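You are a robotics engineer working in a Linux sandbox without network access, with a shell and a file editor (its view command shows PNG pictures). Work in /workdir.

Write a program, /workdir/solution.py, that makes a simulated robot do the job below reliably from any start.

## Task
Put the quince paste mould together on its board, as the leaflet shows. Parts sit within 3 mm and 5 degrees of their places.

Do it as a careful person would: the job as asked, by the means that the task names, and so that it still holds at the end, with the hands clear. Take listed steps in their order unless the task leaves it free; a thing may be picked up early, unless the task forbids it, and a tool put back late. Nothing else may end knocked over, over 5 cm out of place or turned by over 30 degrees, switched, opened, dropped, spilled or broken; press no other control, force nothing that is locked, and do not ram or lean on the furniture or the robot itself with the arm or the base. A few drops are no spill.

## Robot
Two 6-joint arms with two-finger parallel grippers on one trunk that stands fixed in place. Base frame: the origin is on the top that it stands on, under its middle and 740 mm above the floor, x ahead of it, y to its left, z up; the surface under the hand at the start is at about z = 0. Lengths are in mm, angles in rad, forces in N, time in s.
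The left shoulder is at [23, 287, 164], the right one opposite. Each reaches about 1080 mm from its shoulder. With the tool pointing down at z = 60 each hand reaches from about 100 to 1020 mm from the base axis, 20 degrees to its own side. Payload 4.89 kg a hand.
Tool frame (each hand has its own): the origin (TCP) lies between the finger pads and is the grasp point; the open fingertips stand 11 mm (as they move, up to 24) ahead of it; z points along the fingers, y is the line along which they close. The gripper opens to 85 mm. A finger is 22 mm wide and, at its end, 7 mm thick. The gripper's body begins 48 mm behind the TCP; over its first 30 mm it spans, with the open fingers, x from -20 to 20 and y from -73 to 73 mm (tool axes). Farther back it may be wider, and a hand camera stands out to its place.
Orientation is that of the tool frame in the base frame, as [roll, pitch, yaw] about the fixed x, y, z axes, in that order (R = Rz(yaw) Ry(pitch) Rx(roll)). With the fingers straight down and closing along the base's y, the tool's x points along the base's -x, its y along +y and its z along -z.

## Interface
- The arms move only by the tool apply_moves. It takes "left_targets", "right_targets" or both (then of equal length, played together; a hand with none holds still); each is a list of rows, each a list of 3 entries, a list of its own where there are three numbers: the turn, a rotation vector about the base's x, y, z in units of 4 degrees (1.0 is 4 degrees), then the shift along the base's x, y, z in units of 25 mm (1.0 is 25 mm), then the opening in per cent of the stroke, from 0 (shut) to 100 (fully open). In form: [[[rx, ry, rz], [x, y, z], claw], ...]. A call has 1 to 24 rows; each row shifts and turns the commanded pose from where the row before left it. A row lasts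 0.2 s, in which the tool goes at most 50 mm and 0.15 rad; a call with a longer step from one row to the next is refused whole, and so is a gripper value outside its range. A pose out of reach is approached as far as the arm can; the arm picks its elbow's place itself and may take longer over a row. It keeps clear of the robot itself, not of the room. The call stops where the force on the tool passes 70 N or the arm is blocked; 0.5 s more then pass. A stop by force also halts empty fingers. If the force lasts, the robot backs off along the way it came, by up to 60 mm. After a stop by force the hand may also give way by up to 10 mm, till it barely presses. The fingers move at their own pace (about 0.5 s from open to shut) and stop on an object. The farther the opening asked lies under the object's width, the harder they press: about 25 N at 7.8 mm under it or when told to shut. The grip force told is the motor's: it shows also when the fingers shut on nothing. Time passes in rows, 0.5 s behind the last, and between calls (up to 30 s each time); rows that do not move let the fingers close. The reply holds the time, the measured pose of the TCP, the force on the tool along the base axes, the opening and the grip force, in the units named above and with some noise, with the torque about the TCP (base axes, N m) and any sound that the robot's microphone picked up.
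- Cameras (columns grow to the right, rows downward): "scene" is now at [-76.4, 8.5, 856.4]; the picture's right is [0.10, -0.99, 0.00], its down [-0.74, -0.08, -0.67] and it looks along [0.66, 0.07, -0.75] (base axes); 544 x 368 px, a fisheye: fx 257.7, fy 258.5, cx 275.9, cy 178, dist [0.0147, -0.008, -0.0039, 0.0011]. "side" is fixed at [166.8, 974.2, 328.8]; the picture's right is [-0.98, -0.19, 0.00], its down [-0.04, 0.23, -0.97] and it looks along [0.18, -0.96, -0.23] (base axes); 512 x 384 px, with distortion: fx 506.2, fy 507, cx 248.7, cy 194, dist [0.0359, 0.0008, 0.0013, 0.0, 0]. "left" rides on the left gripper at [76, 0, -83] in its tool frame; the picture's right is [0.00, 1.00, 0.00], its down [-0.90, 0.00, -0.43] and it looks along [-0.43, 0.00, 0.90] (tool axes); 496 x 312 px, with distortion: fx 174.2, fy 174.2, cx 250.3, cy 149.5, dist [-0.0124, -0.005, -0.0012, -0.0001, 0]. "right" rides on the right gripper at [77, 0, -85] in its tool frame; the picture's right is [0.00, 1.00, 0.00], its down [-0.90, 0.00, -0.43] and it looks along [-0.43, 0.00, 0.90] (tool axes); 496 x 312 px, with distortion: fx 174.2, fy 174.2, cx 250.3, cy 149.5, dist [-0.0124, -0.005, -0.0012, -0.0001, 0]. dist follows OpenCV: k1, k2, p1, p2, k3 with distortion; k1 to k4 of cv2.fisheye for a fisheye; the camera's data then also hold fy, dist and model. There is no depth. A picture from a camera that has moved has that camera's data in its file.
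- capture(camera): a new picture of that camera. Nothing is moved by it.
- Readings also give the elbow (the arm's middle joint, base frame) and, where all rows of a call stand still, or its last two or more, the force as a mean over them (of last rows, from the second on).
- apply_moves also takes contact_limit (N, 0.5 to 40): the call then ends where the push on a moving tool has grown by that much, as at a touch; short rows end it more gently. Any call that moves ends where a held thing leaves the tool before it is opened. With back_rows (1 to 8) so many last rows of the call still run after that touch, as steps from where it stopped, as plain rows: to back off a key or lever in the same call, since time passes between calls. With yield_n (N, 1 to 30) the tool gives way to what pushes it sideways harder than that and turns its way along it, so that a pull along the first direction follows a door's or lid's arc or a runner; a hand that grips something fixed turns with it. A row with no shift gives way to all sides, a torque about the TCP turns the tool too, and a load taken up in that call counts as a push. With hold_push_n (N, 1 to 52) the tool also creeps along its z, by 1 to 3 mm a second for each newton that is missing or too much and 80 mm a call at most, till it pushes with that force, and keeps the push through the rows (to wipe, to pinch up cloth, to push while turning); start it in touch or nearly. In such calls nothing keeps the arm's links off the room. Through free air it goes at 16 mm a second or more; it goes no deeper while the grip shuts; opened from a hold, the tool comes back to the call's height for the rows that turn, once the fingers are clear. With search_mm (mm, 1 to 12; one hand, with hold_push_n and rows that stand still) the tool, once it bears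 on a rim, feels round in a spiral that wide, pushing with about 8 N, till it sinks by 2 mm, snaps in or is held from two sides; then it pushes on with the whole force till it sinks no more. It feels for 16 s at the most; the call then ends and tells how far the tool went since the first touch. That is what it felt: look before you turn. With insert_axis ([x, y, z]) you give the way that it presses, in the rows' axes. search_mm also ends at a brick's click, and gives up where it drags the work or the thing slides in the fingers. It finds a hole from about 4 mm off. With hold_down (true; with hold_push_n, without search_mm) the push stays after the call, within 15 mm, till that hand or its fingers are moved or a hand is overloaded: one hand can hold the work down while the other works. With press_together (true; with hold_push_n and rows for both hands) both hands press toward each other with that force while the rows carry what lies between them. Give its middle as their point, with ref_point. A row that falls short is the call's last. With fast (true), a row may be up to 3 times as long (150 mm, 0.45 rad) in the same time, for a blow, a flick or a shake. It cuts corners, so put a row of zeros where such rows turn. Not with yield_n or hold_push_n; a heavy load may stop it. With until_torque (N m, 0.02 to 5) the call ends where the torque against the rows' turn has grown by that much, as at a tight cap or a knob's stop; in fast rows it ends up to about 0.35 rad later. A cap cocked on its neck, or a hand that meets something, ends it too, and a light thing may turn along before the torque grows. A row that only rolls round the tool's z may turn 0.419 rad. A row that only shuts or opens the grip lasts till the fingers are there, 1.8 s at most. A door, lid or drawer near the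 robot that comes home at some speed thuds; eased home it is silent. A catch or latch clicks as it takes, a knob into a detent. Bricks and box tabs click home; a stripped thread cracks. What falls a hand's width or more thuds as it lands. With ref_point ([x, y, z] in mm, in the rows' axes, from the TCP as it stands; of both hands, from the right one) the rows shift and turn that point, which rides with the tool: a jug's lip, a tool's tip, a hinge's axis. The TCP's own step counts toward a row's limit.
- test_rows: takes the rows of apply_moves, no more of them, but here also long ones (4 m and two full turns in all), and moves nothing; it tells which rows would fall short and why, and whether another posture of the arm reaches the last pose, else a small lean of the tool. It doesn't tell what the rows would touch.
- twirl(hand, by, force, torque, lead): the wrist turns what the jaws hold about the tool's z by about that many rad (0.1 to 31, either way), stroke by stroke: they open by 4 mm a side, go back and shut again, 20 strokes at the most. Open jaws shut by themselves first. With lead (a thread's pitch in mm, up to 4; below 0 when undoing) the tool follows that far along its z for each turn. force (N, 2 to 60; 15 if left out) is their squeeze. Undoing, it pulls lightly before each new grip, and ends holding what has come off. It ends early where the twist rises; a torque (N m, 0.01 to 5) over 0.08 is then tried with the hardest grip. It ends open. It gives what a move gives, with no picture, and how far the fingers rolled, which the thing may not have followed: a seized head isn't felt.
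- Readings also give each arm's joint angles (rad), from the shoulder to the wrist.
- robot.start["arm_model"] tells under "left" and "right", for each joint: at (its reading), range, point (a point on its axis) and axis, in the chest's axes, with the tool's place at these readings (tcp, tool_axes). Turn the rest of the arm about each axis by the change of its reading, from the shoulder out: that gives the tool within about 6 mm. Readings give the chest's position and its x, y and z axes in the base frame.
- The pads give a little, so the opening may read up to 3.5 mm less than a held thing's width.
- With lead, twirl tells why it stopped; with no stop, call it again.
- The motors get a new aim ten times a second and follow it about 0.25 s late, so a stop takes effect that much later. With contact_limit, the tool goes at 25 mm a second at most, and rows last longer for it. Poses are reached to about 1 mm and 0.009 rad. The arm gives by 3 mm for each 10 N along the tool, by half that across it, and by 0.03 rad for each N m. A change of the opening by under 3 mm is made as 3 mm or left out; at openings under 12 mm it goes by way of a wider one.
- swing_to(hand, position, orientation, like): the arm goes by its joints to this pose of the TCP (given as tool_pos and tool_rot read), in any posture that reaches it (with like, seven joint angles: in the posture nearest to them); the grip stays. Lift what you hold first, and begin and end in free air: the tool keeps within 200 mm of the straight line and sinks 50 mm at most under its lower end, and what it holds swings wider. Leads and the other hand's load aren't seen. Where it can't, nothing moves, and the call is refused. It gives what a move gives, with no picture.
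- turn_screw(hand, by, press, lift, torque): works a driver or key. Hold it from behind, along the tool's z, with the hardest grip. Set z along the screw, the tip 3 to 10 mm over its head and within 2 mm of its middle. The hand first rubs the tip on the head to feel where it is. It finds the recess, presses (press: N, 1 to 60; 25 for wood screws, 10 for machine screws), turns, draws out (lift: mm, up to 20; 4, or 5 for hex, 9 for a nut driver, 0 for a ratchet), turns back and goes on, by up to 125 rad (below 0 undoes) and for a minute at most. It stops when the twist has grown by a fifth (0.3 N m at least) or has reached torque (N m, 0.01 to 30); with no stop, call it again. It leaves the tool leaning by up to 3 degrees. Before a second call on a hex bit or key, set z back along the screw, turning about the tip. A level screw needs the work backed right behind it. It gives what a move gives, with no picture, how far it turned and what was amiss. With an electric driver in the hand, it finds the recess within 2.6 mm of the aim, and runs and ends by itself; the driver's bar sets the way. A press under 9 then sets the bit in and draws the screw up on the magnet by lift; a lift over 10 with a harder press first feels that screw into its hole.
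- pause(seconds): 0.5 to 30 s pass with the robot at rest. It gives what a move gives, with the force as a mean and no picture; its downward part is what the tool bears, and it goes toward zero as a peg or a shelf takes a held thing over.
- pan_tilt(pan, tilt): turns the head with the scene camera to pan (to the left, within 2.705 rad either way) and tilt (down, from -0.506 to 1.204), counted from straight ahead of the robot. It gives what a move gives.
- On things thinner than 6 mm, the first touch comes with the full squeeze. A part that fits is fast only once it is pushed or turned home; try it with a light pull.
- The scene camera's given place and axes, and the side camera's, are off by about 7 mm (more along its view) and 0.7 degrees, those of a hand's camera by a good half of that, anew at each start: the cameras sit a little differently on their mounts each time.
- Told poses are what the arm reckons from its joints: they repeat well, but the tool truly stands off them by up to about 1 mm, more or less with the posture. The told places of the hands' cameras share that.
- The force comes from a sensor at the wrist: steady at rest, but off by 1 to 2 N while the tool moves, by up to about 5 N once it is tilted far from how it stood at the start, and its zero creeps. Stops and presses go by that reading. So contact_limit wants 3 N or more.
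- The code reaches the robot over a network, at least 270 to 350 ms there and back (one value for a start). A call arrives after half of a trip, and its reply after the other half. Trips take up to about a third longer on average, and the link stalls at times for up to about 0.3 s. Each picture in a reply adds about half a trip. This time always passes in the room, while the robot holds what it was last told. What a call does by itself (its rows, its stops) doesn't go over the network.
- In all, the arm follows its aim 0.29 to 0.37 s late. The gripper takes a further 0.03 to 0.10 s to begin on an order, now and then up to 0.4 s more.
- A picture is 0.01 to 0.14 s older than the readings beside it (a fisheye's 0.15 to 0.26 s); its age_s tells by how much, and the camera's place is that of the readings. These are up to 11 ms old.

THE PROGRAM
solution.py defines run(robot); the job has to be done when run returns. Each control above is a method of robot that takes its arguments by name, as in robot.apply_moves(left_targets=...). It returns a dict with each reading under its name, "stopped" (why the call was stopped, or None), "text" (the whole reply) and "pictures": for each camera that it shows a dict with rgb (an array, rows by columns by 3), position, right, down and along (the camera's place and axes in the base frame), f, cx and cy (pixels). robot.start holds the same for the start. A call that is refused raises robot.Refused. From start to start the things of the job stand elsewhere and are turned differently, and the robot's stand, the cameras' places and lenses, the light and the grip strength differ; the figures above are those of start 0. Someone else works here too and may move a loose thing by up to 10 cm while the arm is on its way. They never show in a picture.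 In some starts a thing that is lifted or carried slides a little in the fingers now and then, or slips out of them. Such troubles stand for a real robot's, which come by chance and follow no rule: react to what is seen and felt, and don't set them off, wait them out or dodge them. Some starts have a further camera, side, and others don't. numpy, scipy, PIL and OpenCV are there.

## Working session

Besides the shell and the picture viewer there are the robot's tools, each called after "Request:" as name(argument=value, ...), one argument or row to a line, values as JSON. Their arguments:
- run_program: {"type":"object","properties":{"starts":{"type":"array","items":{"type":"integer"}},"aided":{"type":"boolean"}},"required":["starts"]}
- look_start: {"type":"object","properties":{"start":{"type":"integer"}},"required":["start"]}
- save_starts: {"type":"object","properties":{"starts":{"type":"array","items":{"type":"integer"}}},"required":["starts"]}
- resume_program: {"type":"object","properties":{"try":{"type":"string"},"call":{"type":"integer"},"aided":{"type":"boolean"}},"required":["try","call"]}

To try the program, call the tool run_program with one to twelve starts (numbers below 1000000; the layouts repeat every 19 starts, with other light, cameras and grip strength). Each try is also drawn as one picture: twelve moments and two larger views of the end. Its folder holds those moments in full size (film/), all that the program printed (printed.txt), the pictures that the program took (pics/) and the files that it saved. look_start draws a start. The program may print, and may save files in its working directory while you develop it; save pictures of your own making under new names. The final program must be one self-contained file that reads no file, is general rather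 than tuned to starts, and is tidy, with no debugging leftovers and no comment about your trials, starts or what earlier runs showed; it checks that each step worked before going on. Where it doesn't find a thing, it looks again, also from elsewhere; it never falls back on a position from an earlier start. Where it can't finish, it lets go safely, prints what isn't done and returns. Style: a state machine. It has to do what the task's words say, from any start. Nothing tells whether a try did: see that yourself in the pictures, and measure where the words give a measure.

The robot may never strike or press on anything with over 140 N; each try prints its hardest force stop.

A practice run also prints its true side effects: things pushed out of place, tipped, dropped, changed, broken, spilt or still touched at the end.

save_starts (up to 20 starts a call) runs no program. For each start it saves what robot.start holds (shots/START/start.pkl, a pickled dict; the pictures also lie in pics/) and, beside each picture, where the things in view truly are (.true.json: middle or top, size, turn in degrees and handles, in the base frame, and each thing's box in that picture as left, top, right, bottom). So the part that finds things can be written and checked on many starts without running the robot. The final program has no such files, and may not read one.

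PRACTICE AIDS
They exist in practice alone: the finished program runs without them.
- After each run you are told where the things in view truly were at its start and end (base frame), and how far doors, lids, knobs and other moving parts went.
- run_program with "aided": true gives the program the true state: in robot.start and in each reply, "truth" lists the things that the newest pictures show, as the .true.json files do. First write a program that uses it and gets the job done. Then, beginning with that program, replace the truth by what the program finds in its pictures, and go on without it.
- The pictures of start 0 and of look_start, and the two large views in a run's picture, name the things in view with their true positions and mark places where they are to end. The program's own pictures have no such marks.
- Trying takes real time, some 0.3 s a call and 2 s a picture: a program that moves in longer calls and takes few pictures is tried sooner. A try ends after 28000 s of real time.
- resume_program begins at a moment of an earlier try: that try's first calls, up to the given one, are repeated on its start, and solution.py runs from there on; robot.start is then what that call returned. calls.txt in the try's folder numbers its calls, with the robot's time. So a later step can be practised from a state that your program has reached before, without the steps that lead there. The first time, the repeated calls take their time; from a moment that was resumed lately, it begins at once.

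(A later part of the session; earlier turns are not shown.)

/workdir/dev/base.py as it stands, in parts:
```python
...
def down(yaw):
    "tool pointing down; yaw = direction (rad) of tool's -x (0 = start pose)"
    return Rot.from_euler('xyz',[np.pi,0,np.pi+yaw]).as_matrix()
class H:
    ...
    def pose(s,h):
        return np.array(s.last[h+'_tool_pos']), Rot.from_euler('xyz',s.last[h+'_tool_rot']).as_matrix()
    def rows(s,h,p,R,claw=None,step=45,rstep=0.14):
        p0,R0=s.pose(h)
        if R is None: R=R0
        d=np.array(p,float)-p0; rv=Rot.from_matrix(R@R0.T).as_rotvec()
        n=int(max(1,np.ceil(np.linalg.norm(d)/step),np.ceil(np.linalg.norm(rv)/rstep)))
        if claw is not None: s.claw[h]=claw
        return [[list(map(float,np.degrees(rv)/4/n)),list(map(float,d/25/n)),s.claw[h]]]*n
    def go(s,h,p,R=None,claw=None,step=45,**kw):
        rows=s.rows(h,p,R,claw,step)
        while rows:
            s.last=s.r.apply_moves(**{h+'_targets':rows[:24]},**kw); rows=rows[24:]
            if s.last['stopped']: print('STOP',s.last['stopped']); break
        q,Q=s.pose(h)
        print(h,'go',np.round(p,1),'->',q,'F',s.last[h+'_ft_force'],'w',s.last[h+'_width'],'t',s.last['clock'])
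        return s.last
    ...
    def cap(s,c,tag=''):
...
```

View /workdir/v/a.png

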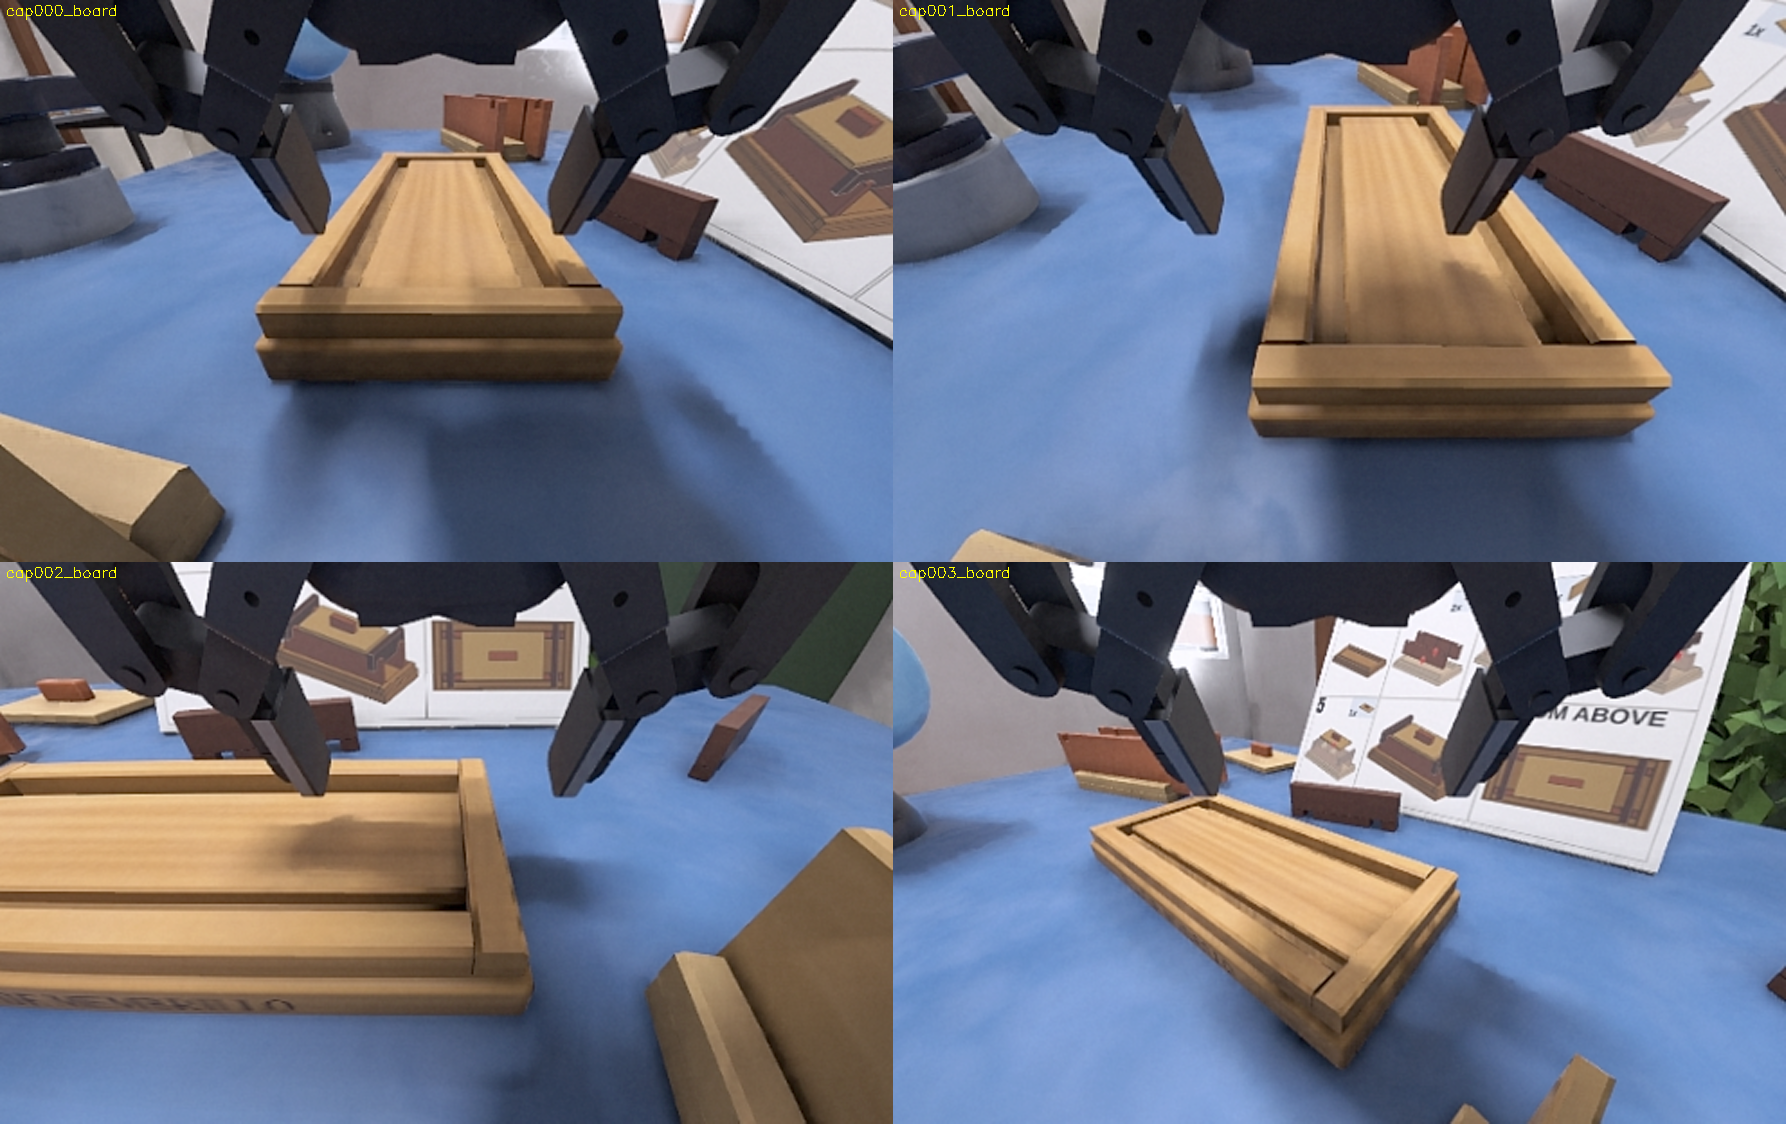

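View /workdir/v/b.png

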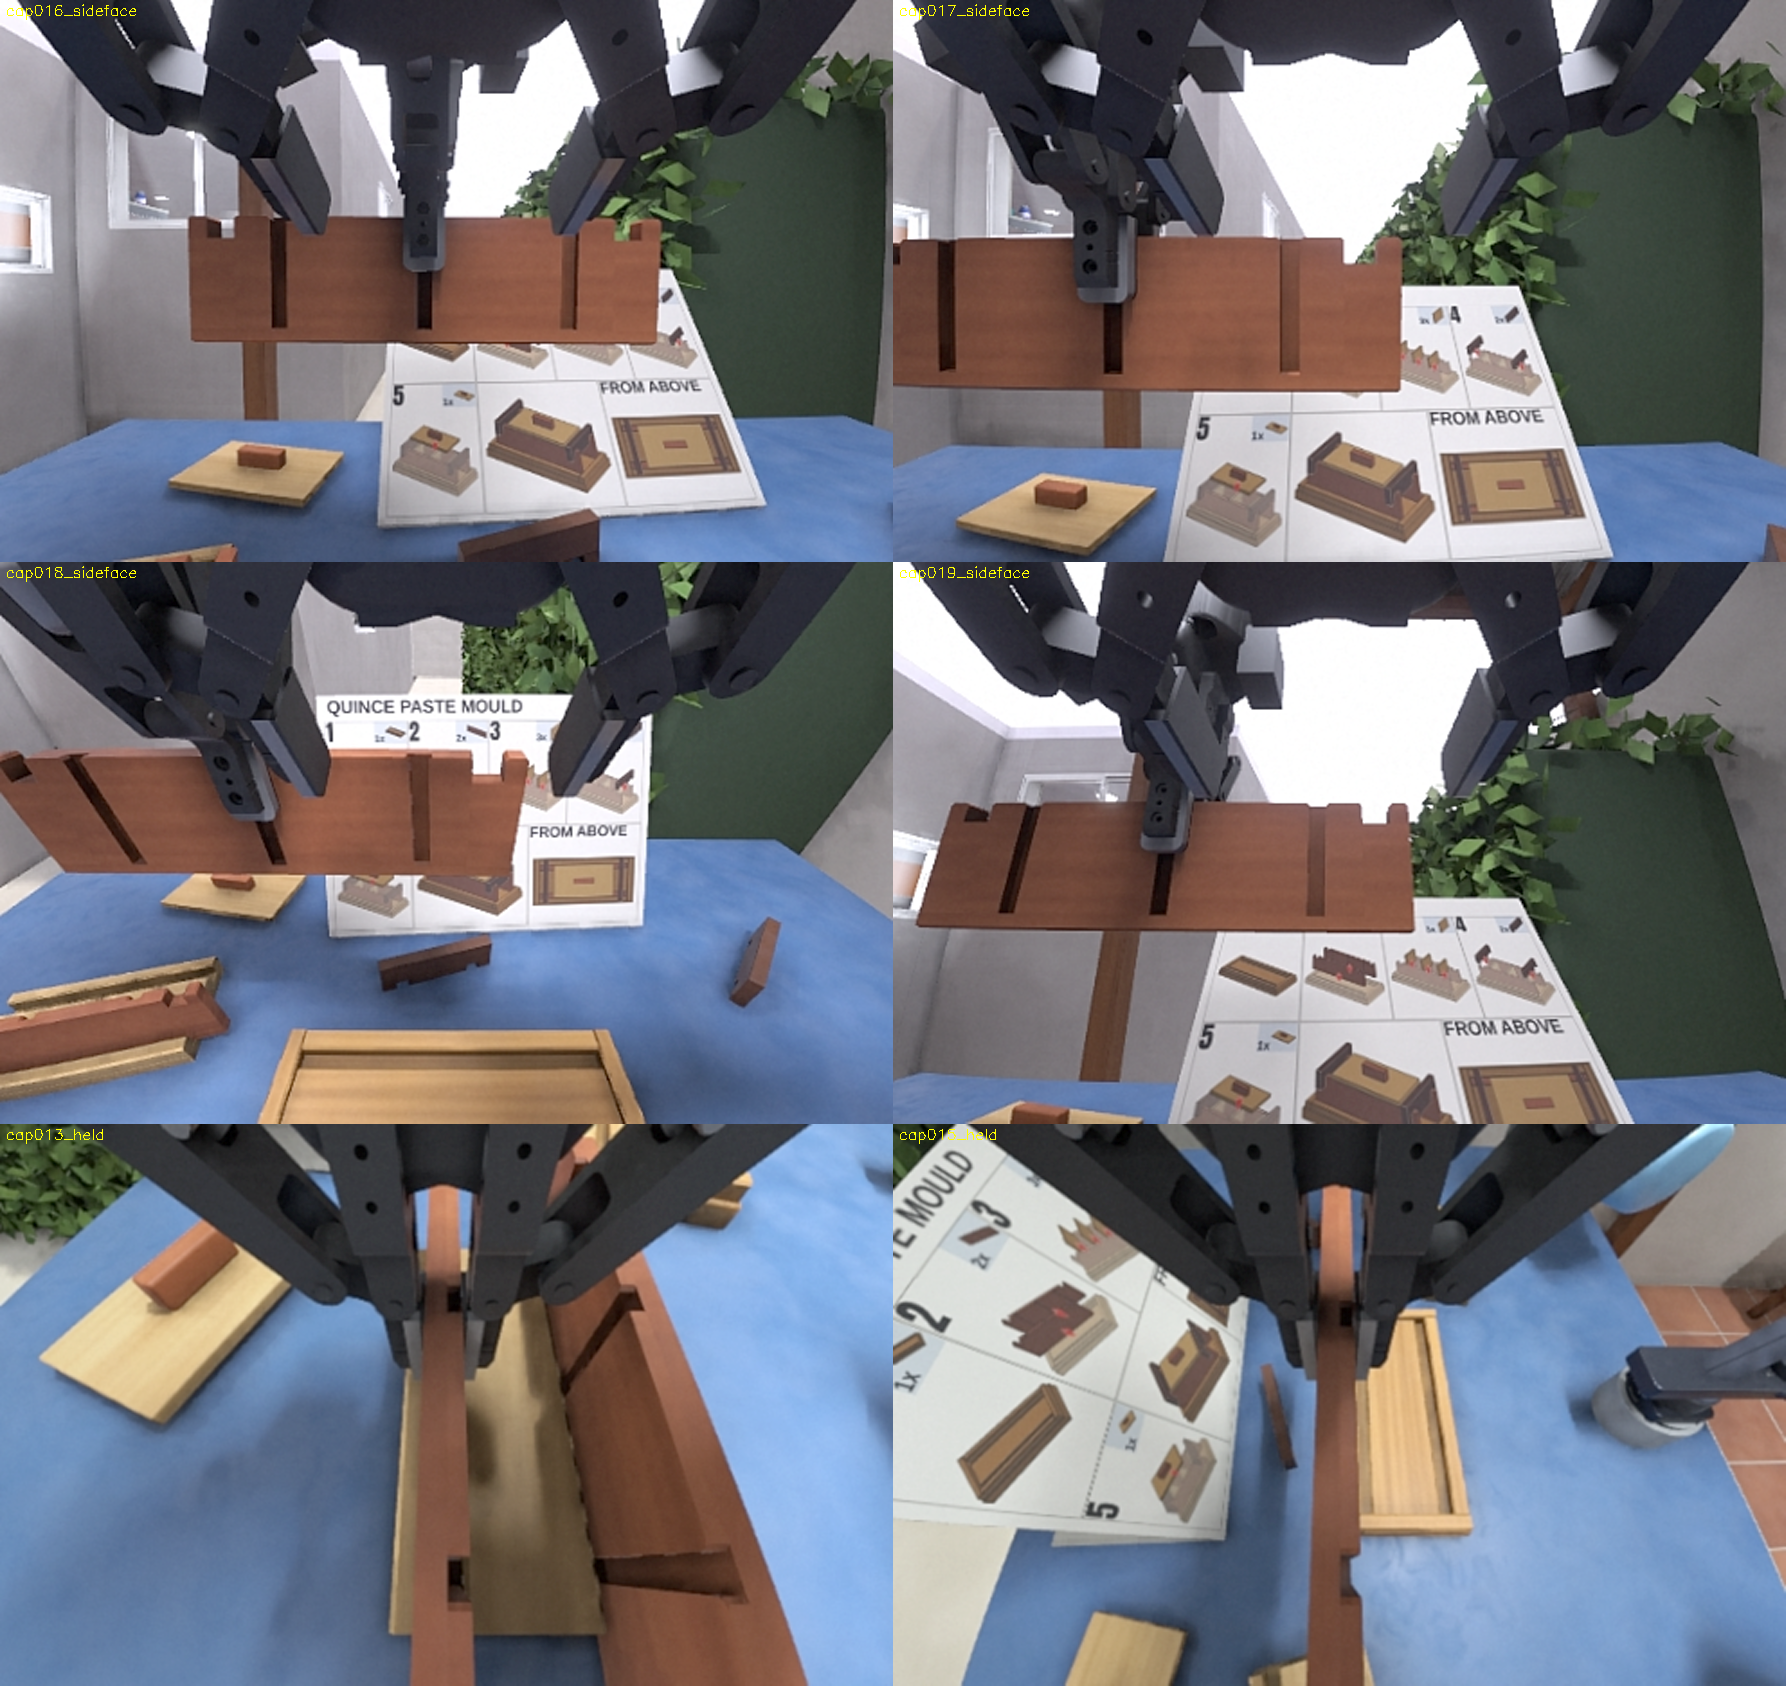

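View /workdir/v/c.png

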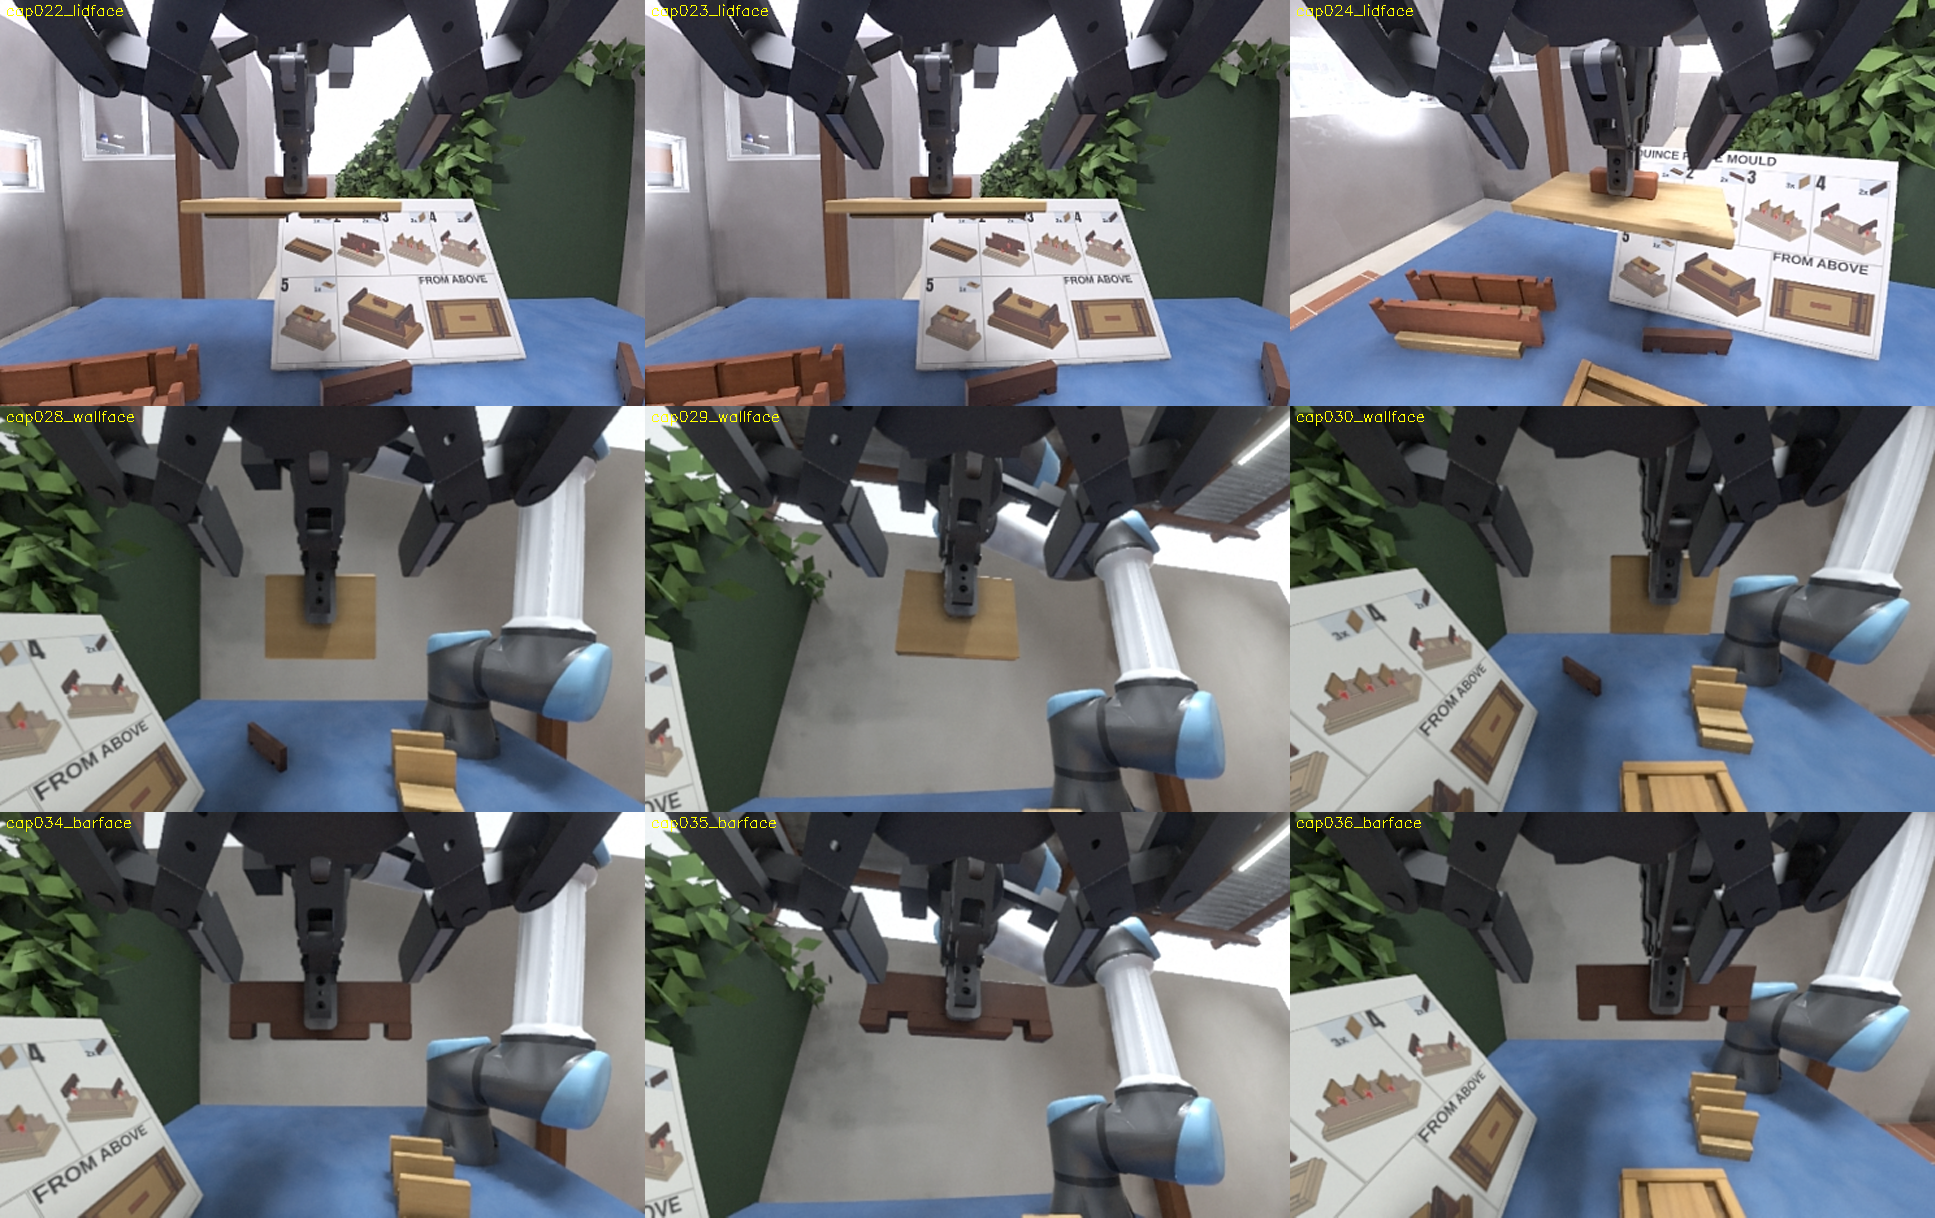

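```bash
cd /workdir; grep -m1 STOP runs/004_start3/printed.txt; cat > dev/meas.py <<'EOF'
import numpy as np, cv2, pickle
from scipy.spatial.transform import Rotation as Rot
def load(run,i): return pickle.load(open(f'/workdir/runs/{run}/cap{i:03d}.pkl','rb'))
def proj(c,P):
    A=np.array([c['right'],c['down'],c['along']]); q=(P-c['position'])@A.T
    x,y=q[...,0]/q[...,2],q[...,1]/q[...,2]; k1,k2,p1,p2,k3=c['dist']; r2=x*x+y*y
    g=1+k1*r2+k2*r2*r2+k3*r2**3
    return np.stack([c['f']*(x*g+2*p1*x*y+p2*(r2+2*x*x))+c['cx'],c['fy']*(y*g+p1*(r2+2*y*y)+2*p2*x*y)+c['cy']],-1)
def ortho(c,o,u,v,ur,vr,s=6,grid=10):
    a=np.arange(ur[0],ur[1],1/s);b=np.arange(vr[1],vr[0],-1/s)
    P=np.array(o,float)+a[None,:,None]*np.array(u,float)+b[:,None,None]*np.array(v,float)
    m=proj(c,P).astype(np.float32)
    im=cv2.remap(c['rgb'][:,:,::-1].copy(),m[...,0],m[...,1],cv2.INTER_CUBIC)
    im=(255*(im/255.)**0.6).astype(np.uint8)
    for t in range(int(np.ceil(ur[0]/grid))*grid,int(ur[1]),grid):
        x=int(round((t-ur[0])*s)); im[::6,min(x,im.shape[1]-1)]=(0,255,0); cv2.putText(im,str(t),(x+1,12),0,.4,(0,255,255),1)
    for t in range(int(np.ceil(vr[0]/grid))*grid,int(vr[1]),grid):
        y=int(round((vr[1]-t)*s)); im[min(y,im.shape[0]-1),::6]=(0,255,0); cv2.putText(im,str(t),(1,y-1),0,.4,(0,255,255),1)
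    return im
EOF
cd dev; python3 -c "
from meas import *
R='004_start3'
ims=[]
for i in (16,17):
    c=load(R,i); o=np.array(c['left_tool_pos'])+[-6,0,-58.5]
    ims.append(ortho(c,o,[0,-1,0],[0,0,1],(-140,140),(-10,80)))
c=load(R,22); o=np.array(c['left_tool_pos'])+[-35,0,-40]
ims.append(ortho(c,o,[0,-1,0],[0,0,1],(-140,140),(-10,50)))
c=load(R,34); o=np.array(c['right_tool_pos'])+[0,7,-32.5]
ims.append(ortho(c,o,[-1,0,0],[0,0,1],(-140,140),(-10,50)))
cv2.imwrite('../v/a.png',np.vstack(ims))
"
```

```text
STOP stopped in row 1 (left hand): the force on the tool changed by as much as was asked; the commanded pose now lies on the row's line, as far along as the tool got
```

View /workdir/v/a.png

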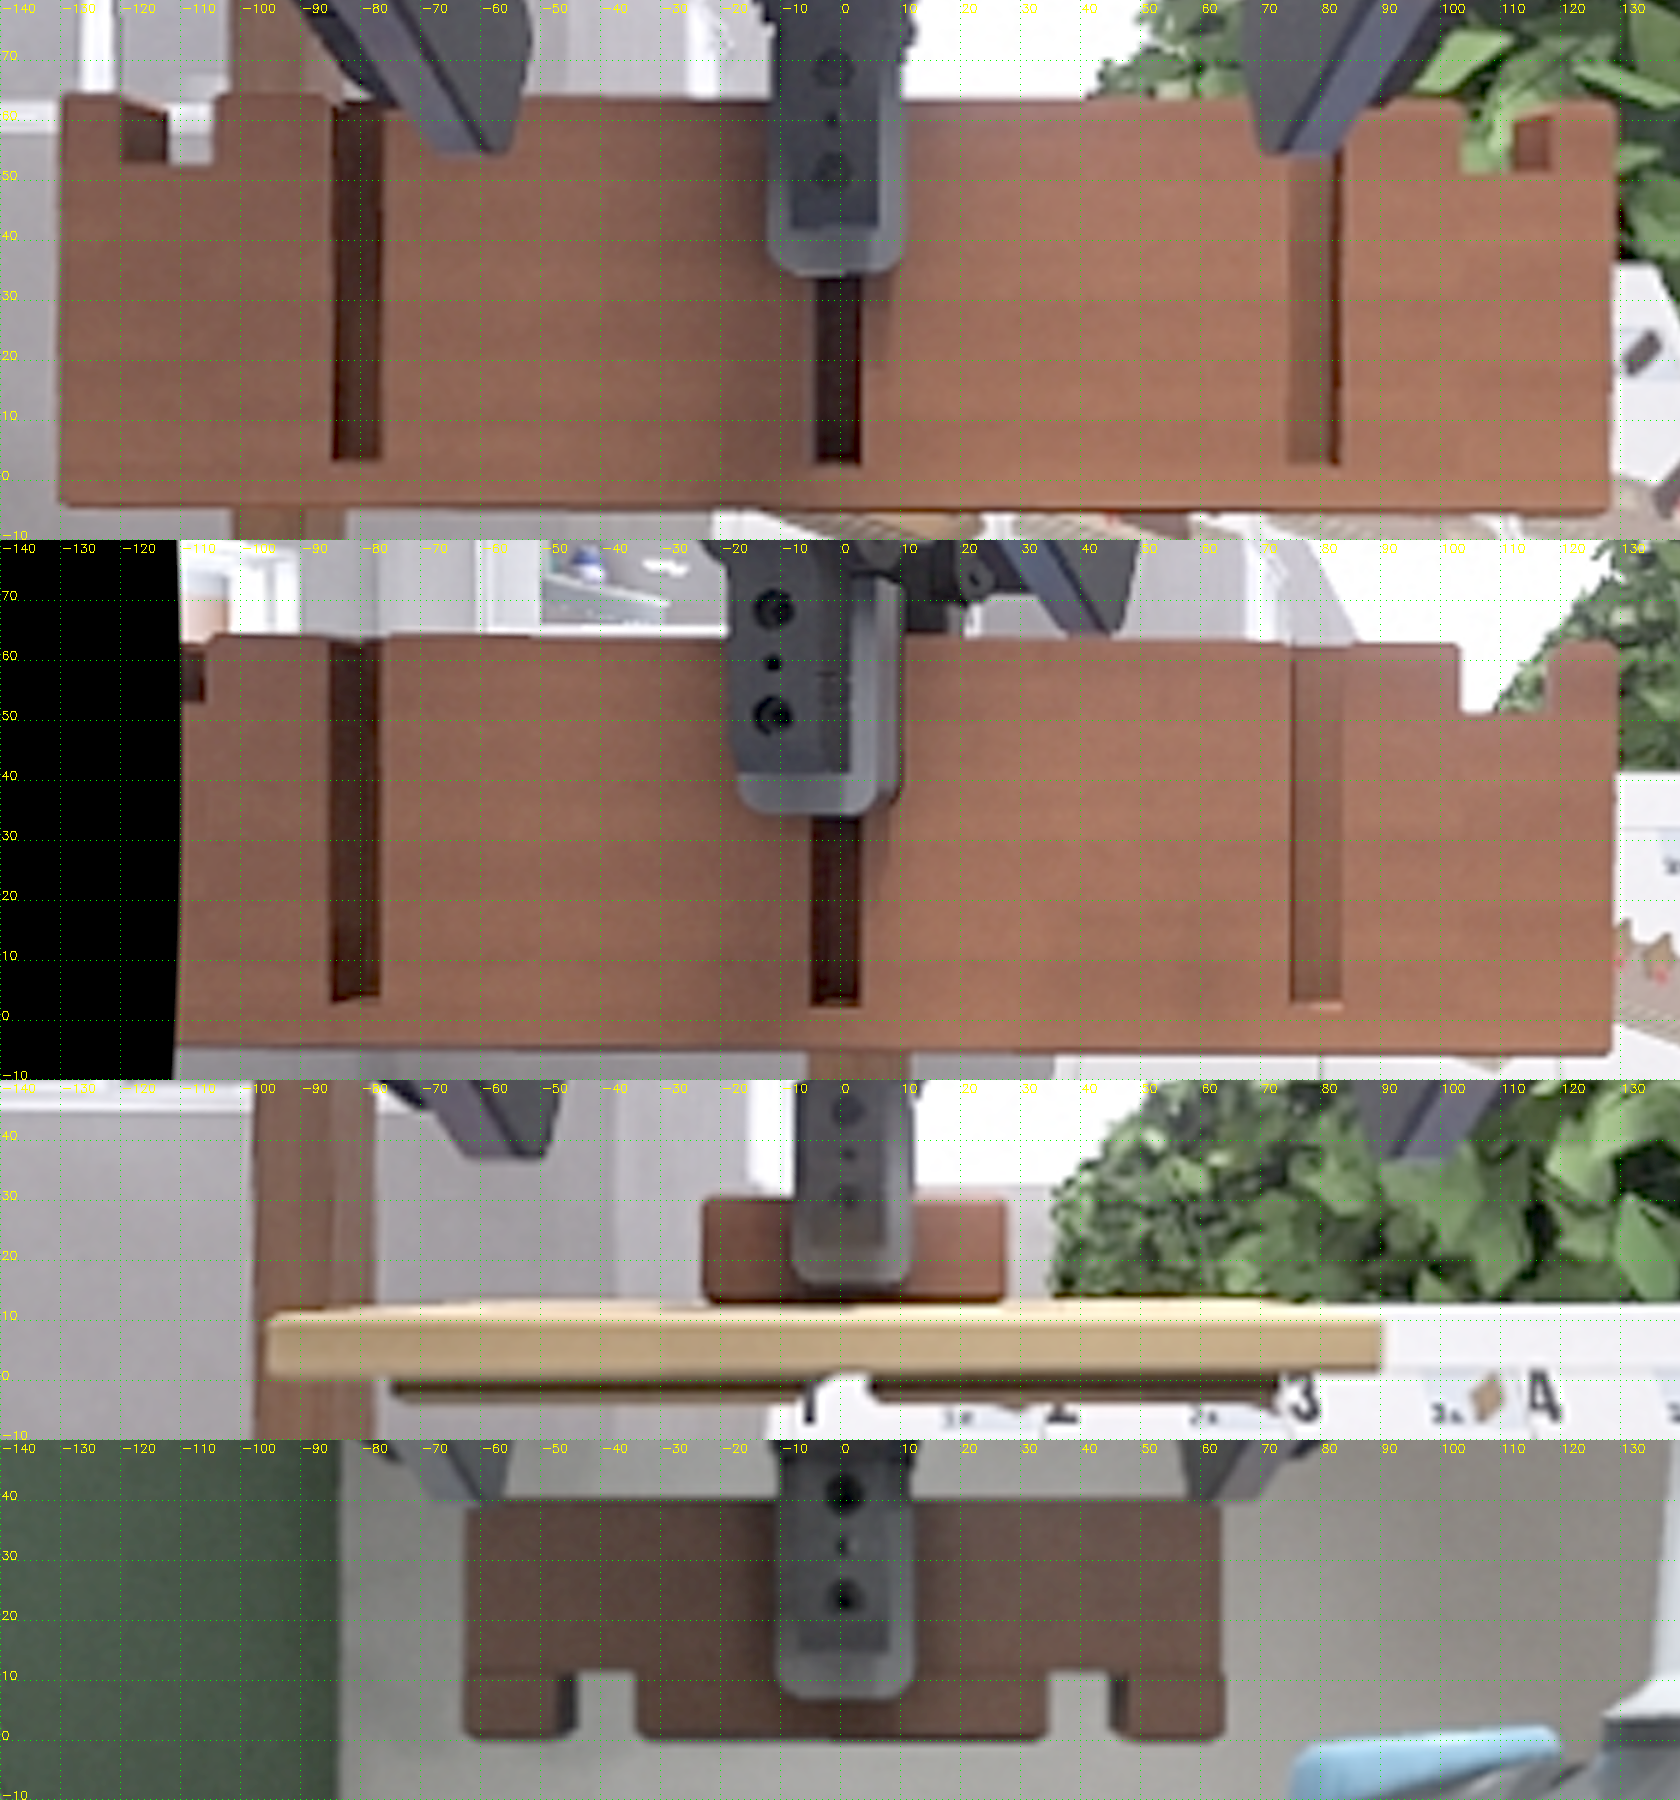

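```bash
cd /workdir/dev; cat > e3.py <<'EOF'
def fine(h,hand,p,R,n=4):
    for i in range(n):
        q,Q=h.pose(hand); e=np.array(p)-q; rv=Rot.from_matrix(R@Q.T).as_rotvec()
        print('   err',np.round(e,1),np.round(rv*1000,1))
        if np.abs(e).max()<0.25 and np.abs(rv).max()<0.0016: break
        h.last=h.r.apply_moves(**{hand+'_targets':h.rows(hand,p,R)})
def press(h,hand,dz,lim=15):
    n=int(np.ceil(dz/3))
    h.last=h.r.apply_moves(**{hand+'_targets':[[[0,0,0],[0,0,-dz/n/25],h.claw[hand]]]*n},contact_limit=lim)
    print('press',h.last['stopped'],h.last[hand+'_tool_pos'],h.last[hand+'_tool_rot'],h.last[hand+'_ft_force'],h.last[hand+'_moment'],h.last['clock'])
def place(h,hand,src,yaw0,dst,yaw1,zg,zend,dz,opn):
    d=np.radians
    h.go(hand,[*src,170],down(d(yaw0)),claw=opn)
    h.cap(hand,'look')
    h.go(hand,[*src,zg],down(d(yaw0))); fine(h,hand,[*src,zg],down(d(yaw0)),2)
    h.cap(hand,'pre')
    h.go(hand,h.pose(hand)[0],None,claw=0); h.cap(hand,'grip')
    h.go(hand,[*src,200],down(d(yaw0)))
    h.go(hand,[*dst,200],down(d(yaw1))); h.cap(hand,'high')
    h.go(hand,[*dst,zend+dz+8],down(d(yaw1))); fine(h,hand,[*dst,zend+dz+8],down(d(yaw1))); h.cap(hand,'hover')
    press(h,hand,dz+8+6); h.cap(hand,'in')
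    h.go(hand,h.pose(hand)[0],None,claw=opn)
    h.go(hand,[*dst,170],down(d(yaw1))); h.cap(hand,'done')
def run(robot):
    h=H(robot); d=np.radians
    h.go('left',[400,450,300],down(0))
    h.go('right',[350,-350,250],down(0))
    for i in range(3):
        h.last=robot.apply_moves(right_targets=[[[0,0,0],[0,0,0],100]]); print(h.last['right_tool_pos'],h.last['right_tool_rot'])
    for s in (0.2,0.2,0.2,0.2,-0.2,-0.2,-0.2,-0.2,1,-1,10,-10,40,-40):
        h.last=robot.apply_moves(right_targets=[[[0,0,0],[s/25,0,0],100]]); print(s,h.last['right_tool_pos'],h.last['right_tool_rot'])
        h.last=robot.pause(seconds=0.5); print('  ',h.last['right_tool_pos'],h.last['right_tool_rot'])
    place(h,'left',(414,360),-75,(351.5,0),-90,72,78,16,45)
    place(h,'left',(352,343),-75,(268.5,0),-90,72,78,16,45)
    h.go('left',[400,350,250],down(d(-90)))
    place(h,'right',(213,-208),-11,(310,80),0,66,80,62,35)
    place(h,'right',(204,-257),-11,(310,0),0,66,80,62,35)
    place(h,'right',(195,-306),-11,(310,-80),0,66,80,62,35)
    place(h,'right',(457,-362),-47,(310,112),0,36,100,24,45)
    place(h,'right',(454,13),-74,(310,-112),0,36,100,24,45)
    h.go('right',[350,-350,250],down(0))
    place(h,'left',(587,316),-99,(310,0),-90,42,124,6,50)
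    h.go('left',[300,0,220],down(0)); h.cap('left','end')
    h.go('left',[400,350,250],down(d(-90)))
EOF
cat base.py e3.py > ../solution.py
```

```text
(no output)
```

Request:
run_program(
  starts=[3],
  aided=true,
)

```text
start 3: the program crashed; ended at 123 s after 96 calls; force stops 0; side effects: mould wall0 is still touched; picture: runs/005_start3/film.png
truly, at the start (base frame, mm): mould side middle [414.0, 360.0, 47.0], turned -75.0 degrees; mould side middle [352.0, 343.0, 47.0], turned 105.0 degrees; cross wall middle [213.0, -208.0, 43.0], turned -11.0 degrees; cross wall middle [204.0, -257.0, 43.0], turned -11.0 degrees; cross wall middle [195.0, -306.0, 43.0], turned -11.0 degrees; dark tie bar middle [457.0, -362.0, 21.0], turned 133.0 degrees; dark tie bar middle [454.0, 13.0, 21.0], turned -74.0 degrees; mould lid middle [587.0, 316.0, 19.0], turned 81.0 degrees; leaflet middle [610.0, -52.0, 133.0], turned -87.0 degrees; long rack middle [383.0, 351.0, 13.0], turned -75.0 degrees; mould board middle [310.0, 0.0, 17.0], turned -90.0 degrees; short rack middle [204.0, -257.0, 13.0], turned -11.0 degrees
truly, at the end (base frame, mm): mould side middle [352.0, 0.0, 55.0], turned -90.0 degrees; mould side middle [269.0, -1.0, 55.0], turned 90.0 degrees; cross wall middle [311.0, 80.0, 127.0], turned 0.0 degrees; cross wall middle [204.0, -257.0, 43.0], turned -11.0 degrees; cross wall middle [194.0, -306.0, 43.0], turned -11.0 degrees; dark tie bar middle [457.0, -362.0, 21.0], turned 133.0 degrees; dark tie bar middle [454.0, 13.0, 21.0], turned -74.0 degrees; mould lid middle [587.0, 316.0, 19.0], turned 81.0 degrees; mould board middle [310.0, 0.0, 17.0], turned -90.0 degrees; long rack middle [383.0, 351.0, 13.0], turned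 -75.0 degrees; leaflet middle [610.0, -52.0, 133.0], turned -87.0 degrees; short rack middle [204.0, -257.0, 13.0], turned -11.0 degrees
0.  102. ] -> [268.7  -0.3 102.4] F [-0.5, 0.1, -1.3] w 12.0 t 87.6
   err [-0.2  0.3 -0.4] [ 2.  -0.4 -0.2]
   err [-0.4  0.1 -0.1] [ 2.  -0.4 -0.2]
   err [-0.3  0.1 -0.1] [ 2.  -1.6 -0.2]
   err [0.6 0.1 0.6] [-8.  -0.4 -0.2]
press stopped in row 9 (left hand): the force on the tool changed by as much as was asked; the commanded pose now lies on the row's line, as far along as the tool got [269.0, -0.0, 85.4] [3.141, 0.0, 1.571] [-0.4, -0.1, -1.6] [0.03, -0.03, 0.01] 95.6
left go [269.   -0.   85.4] -> [269.1  -0.   85.7] F [0.0, -0.1, -0.6] w 38.4 t 97.5
left go [268.5   0.  170. ] -> [268.1   1.  169.8] F [0.0, -0.2, 0.3] w 38.4 t 98.9
left go [400 350 250] -> [400.1 348.9 249.6] F [-0.1, -0.7, -0.4] w 38.4 t 102.2
right go [ 213 -208  170] -> [ 212.4 -208.6  169.8] F [-0.4, -0.7, 0.3] w 30.0 t 104.2
right go [ 213 -208   66] -> [ 212.9 -207.6   66.9] F [0.0, -0.8, 0.6] w 30.0 t 106.2
   err [ 0.1 -0.4 -0.9] [ 1.6 -0.3 -0.4]
   err [-0.8 -0.3  0.7] [ 1.6 -0.3 -0.4]
right go [ 212.9 -208.5   66.4] -> [ 212.8 -208.4   66.4] F [0.1, 0.2, 0.2] w 8.0 t 110.5
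right go [ 213 -208  200] -> [ 212.8 -207.9  199.1] F [-1.1, -0.5, -0.1] w 8.0 t 112.6
right go [310  80 200] -> [309.9  80.  200.3] F [-0.3, -0.7, 0.1] w 8.0 t 115.0
right go [310  80 150] -> [310.4  80.3 150.1] F [-0.7, -0.4, 0.2] w 8.0 t 117.0
   err [-0.4 -0.3 -0.1] [-3.6 -4.  -3.6]
   err [-0.2  0.8  0.2] [-1.6 -4.  -3.6]
   err [ 0.2 -0.2  0.1] [8.6 4.  5.6]
   err [ 0.2 -0.1  0.2] [-3.6 -4.  -1.6]
Traceback (most recent call last):
  File "solution.py", line 79, in run
    place(h,'right',(213,-208),-11,(310,80),0,66,80,62,35)
    ~~~~~^^^^^^^^^^^^^^^^^^^^^^^^^^^^^^^^^^^^^^^^^^^^^^^^^
  File "solution.py", line 64, in place
    press(h,hand,dz+8+6); h.cap(hand,'in')
    ~~~~~^^^^^^^^^^^^^^^
  File "solution.py", line 52, in press
    h.last=h.r.apply_moves(**{hand+'_targets':[[[0,0,0],[0,0,-dz/n/25],h.claw[hand]]]*n},contact_limit=lim)
           ~~~~~~~~~~~~~~~^^^^^^^^^^^^^^^^^^^^^^^^^^^^^^^^^^^^^^^^^^^^^^^^^^^^^^^^^^^^^^^^^^^^^^^^^^^^^^^^^
Refused: the rows must be a list of 1 to 24 entries
```

```bash
cd /workdir; head -75 runs/005_start3/printed.txt | cut -c1-330
```

```text
left go [400 450 300] -> [399.8 449.1 299.8] F [0.0, 0.0, 0.2] w 85.2 t 2.3
right go [ 350 -350  250] -> [ 349.7 -349.8  249.7] F [0.0, -0.2, 0.7] w 85.2 t 4.1
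[349.8, -349.7, 250.0] [3.142, 0.0, -3.141]
[349.8, -349.7, 250.0] [3.142, 0.0, -3.141]
[349.8, -349.7, 250.0] [3.142, 0.0, -3.141]
0.2 [349.8, -349.7, 250.0] [3.142, 0.0, -3.141]
   [349.8, -349.7, 250.0] [3.142, 0.0, -3.141]
0.2 [350.8, -350.1, 250.1] [3.142, 0.0, -3.141]
   [350.7, -350.1, 250.1] [3.142, 0.0, -3.141]
0.2 [350.7, -350.1, 250.1] [3.142, 0.0, -3.141]
   [350.7, -350.1, 250.1] [3.142, 0.0, -3.141]
0.2 [350.7, -350.1, 250.1] [3.142, 0.0, -3.141]
   [350.7, -350.1, 250.1] [3.142, 0.0, -3.141]
-0.2 [350.7, -350.1, 250.1] [3.142, 0.0, -3.141]
   [350.7, -350.1, 250.1] [3.142, 0.0, -3.141]
-0.2 [350.7, -350.1, 250.1] [3.142, 0.0, -3.141]
   [350.7, -350.1, 250.1] [3.142, 0.0, -3.141]
-0.2 [350.7, -350.1, 250.1] [3.142, 0.0, -3.141]
   [350.8, -350.1, 250.1] [3.142, 0.0, -3.141]
-0.2 [350.7, -350.1, 250.1] [3.142, 0.0, -3.141]
   [350.7, -350.1, 250.1] [3.142, 0.0, -3.141]
1 [351.1, -350.1, 250.1] [3.142, 0.0, -3.141]
   [351.1, -350.1, 250.0] [3.142, 0.0, -3.141]
-1 [350.0, -349.9, 250.0] [3.142, 0.0, -3.141]
   [350.0, -349.9, 250.0] [3.142, 0.0, -3.141]
10 [359.9, -349.4, 249.7] [3.142, 0.0, -3.141]
   [359.9, -349.5, 249.6] [3.142, 0.0, -3.141]
-10 [349.9, -350.1, 249.7] [3.142, 0.002, -3.141]
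   [349.9, -350.1, 249.7] [3.142, 0.0, -3.141]
40 [389.9, -350.1, 250.2] [3.142, -0.002, -3.141]
   [389.7, -350.1, 250.1] [3.142, 0.0, -3.141]
-40 [350.2, -349.8, 250.2] [3.14, 0.003, 3.142]
   [350.3, -349.8, 250.1] [-3.141, 0.0, 3.141]
left go [414 360 170] -> [414.  360.5 170.1] F [-0.3, 0.1, -0.4] w 38.4 t 46.1
left go [414 360  72] -> [413.6 360.2  71.6] F [-1.0, -0.5, 0.1] w 38.4 t 48.2
   err [ 0.4 -0.2  0.4] [-1.5 -2.1  1.6]
   err [-0.6  0.1  0.4] [-2.1  0.1  1.6]
left go [413.5 360.3  72.6] -> [413.6 360.2  72.7] F [-0.5, -0.2, 0.2] w 12.0 t 52.7
left go [414 360 200] -> [413.4 359.9 199.6] F [-0.5, -0.4, -1.2] w 12.0 t 54.8
left go [351.5   0.  200. ] -> [352.    0.  199.5] F [-0.7, -0.2, -1.4] w 12.0 t 57.5
left go [351.5   0.  102. ] -> [ 3.513e+02 -3.000e-01  1.023e+02] F [-0.2, -0.2, -1.2] w 12.0 t 59.6
   err [ 0.2  0.3 -0.3] [4.  5.6 1.8]
   err [ 0.1  0.4 -0.1] [ 2.  -3.6  1.8]
   err [ 0.  -1.   0.5] [ 2.  -3.6  1.8]
   err [0.2 0.1 0.4] [-2.   5.6 -5.2]
press stopped in row 9 (left hand): the force on the tool changed by as much as was asked; the commanded pose now lies on the row's line, as far along as the tool got [352.1, 0.6, 85.9] [-3.138, -0.003, 1.574] [-0.7, 0.0, 0.7] [0.04, -0.09, -0.04] 67.7
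left go [352.1   0.6  85.9] -> [351.8  -0.4  86. ] F [-0.2, -0.1, 0.3] w 38.4 t 69.6
left go [351.5   0.  170. ] -> [351.8   0.5 170.1] F [-0.1, -0.2, -0.3] w 38.4 t 71.0
left go [352 343 170] -> [351.3 341.8 169.9] F [-0.5, -0.7, -0.3] w 38.4 t 74.2
left go [352 343  72] -> [352.2 343.9  72.8] F [-0.2, -0.6, 0.2] w 38.4 t 76.3
   err [-0.2 -0.9 -0.8] [-3.3  0.8 -1.4]
   err [0.4 0.4 0.6] [-3.8  2.7 -1.4]
left go [352.4 343.2  72.1] -> [352.5 343.2  72. ] F [-0.3, 0.0, 0.1] w 12.0 t 80.6
left go [352 343 200] -> [351.2 342.5 199.7] F [-0.4, -1.0, -1.0] w 12.0 t 82.8
left go [268.5   0.  200. ] -> [268.8   0.7 199.9] F [0.7, 0.0, -1.4] w 12.0 t 85.5
left go [268.5   0.  102. ] -> [268.7  -0.3 102.4] F [-0.5, 0.1, -1.3] w 12.0 t 87.6
   err [-0.2  0.3 -0.4] [ 2.  -0.4 -0.2]
   err [-0.4  0.1 -0.1] [ 2.  -0.4 -0.2]
   err [-0.3  0.1 -0.1] [ 2.  -1.6 -0.2]
   err [0.6 0.1 0.6] [-8.  -0.4 -0.2]
press stopped in row 9 (left hand): the force on the tool changed by as much as was asked; the commanded pose now lies on the row's line, as far along as the tool got [269.0, -0.0, 85.4] [3.141, 0.0, 1.571] [-0.4, -0.1, -1.6] [0.03, -0.03, 0.01] 95.6
left go [269.   -0.   85.4] -> [269.1  -0.   85.7] F [0.0, -0.1, -0.6] w 38.4 t 97.5
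left go [268.5   0.  170. ] -> [268.1   1.  169.8] F [0.0, -0.2, 0.3] w 38.4 t 98.9
left go [400 350 250] -> [400.1 348.9 249.6] F [-0.1, -0.7, -0.4] w 38.4 t 102.2
right go [ 213 -208  170] -> [ 212.4 -208.6  169.8] F [-0.4, -0.7, 0.3] w 30.0 t 104.2
right go [ 213 -208   66] -> [ 212.9 -207.6   66.9] F [0.0, -0.8, 0.6] w 30.0 t 106.2
   err [ 0.1 -0.4 -0.9] [ 1.6 -0.3 -0.4]
   err [-0.8 -0.3  0.7] [ 1.6 -0.3 -0.4]
right go [ 212.9 -208.5   66.4] -> [ 212.8 -208.4   66.4] F [0.1, 0.2, 0.2] w 8.0 t 110.5
right go [ 213 -208  200] -> [ 212.8 -207.9  199.1] F [-1.1, -0.5, -0.1] w 8.0 t 112.6
right go [310  80 200] -> [309.9  80.  200.3] F [-0.3, -0.7, 0.1] w 8.0 t 115.0
right go [310  80 150] -> [310.4  80.3 150.1] F [-0.7, -0.4, 0.2] w 8.0 t 117.0
   err [-0.4 -0.3 -0.1] [-3.6 -4.  -3.6]
   err [-0.2  0.8  0.2] [-1.6 -4.  -3.6]
   err [ 0.2 -0.2  0.1] [8.6 4.  5.6]
```

```bash
cd /workdir/dev; cat > e3.py <<'EOF'
class H2(H):
    def __init__(s,robot):
        H.__init__(s,robot); s.cmd={k:H.pose(s,k) for k in ('left','right')}
    def rows(s,h,p,R,claw=None,step=45,rstep=0.14):
        p0,R0=s.cmd[h]
        if R is None: R=R0
        d=np.array(p,float)-p0; rv=Rot.from_matrix(R@R0.T).as_rotvec()
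        n=int(max(1,np.ceil(np.linalg.norm(d)/step),np.ceil(np.linalg.norm(rv)/rstep)))
        if claw is not None: s.claw[h]=claw
        s.cmd[h]=(np.array(p,float),R)
        return [[list(map(float,np.degrees(rv)/4/n)),list(map(float,d/25/n)),s.claw[h]]]*n
def rep(h,hand,t): print('  ',t,(h.last['stopped'] or '')[:30],h.last[hand+'_tool_pos'],h.last[hand+'_tool_rot'],h.last[hand+'_ft_force'],h.last[hand+'_moment'],h.last['clock'])
def place(h,hand,src,yaw0,dst,yaw1,zg,zend,dz,opn):
    d=np.radians
    h.go(hand,[*src,170],down(d(yaw0)),claw=opn)
    h.cap(hand,'look')
    h.go(hand,[*src,zg],down(d(yaw0)))
    h.cap(hand,'pre')
    h.go(hand,[*src,zg],None,claw=0); h.cap(hand,'grip')
    h.go(hand,[*src,200],down(d(yaw0)))
    h.go(hand,[*dst,200],down(d(yaw1))); h.cap(hand,'high')
    h.go(hand,[*dst,zend+dz+8],down(d(yaw1))); h.cap(hand,'hover');rep(h,hand,'hover')
    h.go(hand,[*dst,zend+3],None,step=5,contact_limit=15); rep(h,hand,'in')
    if h.last['stopped']:
        h.cmd[hand]=h.pose(hand); h.cap(hand,'jam')
        h.last=h.r.apply_moves(**{hand+'_targets':[[[0,0,0],[0,0,0],0]]*3},hold_push_n=12,search_mm=3); print(h.last['text']); rep(h,hand,'search')
        h.cmd[hand]=h.pose(hand)
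    else:
        h.go(hand,[*dst,zend-3],None,step=5); rep(h,hand,'seat')
        h.last=h.r.pause(seconds=0.5); rep(h,hand,'seat')
    h.cap(hand,'in')
    h.go(hand,h.pose(hand)[0],None,claw=opn)
    h.go(hand,[*dst,170],down(d(yaw1))); h.cap(hand,'done')
def run(robot):
    h=H2(robot); d=np.radians
    h.go('left',[400,450,300],down(0))
    h.go('right',[350,-350,250],down(0))
    place(h,'left',(414,360),-75,(351.5,0),-90,72,80,16,45)
    place(h,'left',(352,343),-75,(268.5,0),-90,72,80,16,45)
    h.go('left',[400,350,250],down(d(-90)))
    place(h,'right',(213,-208),-11,(310,80),0,66,82,62,35)
    place(h,'right',(204,-257),-11,(310,0),0,66,82,62,35)
    place(h,'right',(195,-306),-11,(310,-80),0,66,82,62,35)
    place(h,'right',(457,-362),-47,(310,112),0,38,104,24,45)
    place(h,'right',(454,13),-74,(310,-112),0,38,104,24,45)
    h.go('right',[350,-350,250],down(0))
    place(h,'left',(587,316),-99,(310,0),-90,42,126,6,50)
    h.go('left',[300,0,220],down(0),claw=100); h.cap('left','end')
    h.go('left',[400,350,250],down(d(-90)))
EOF
cat base.py e3.py > ../solution.py
```

```text
(no output)
```

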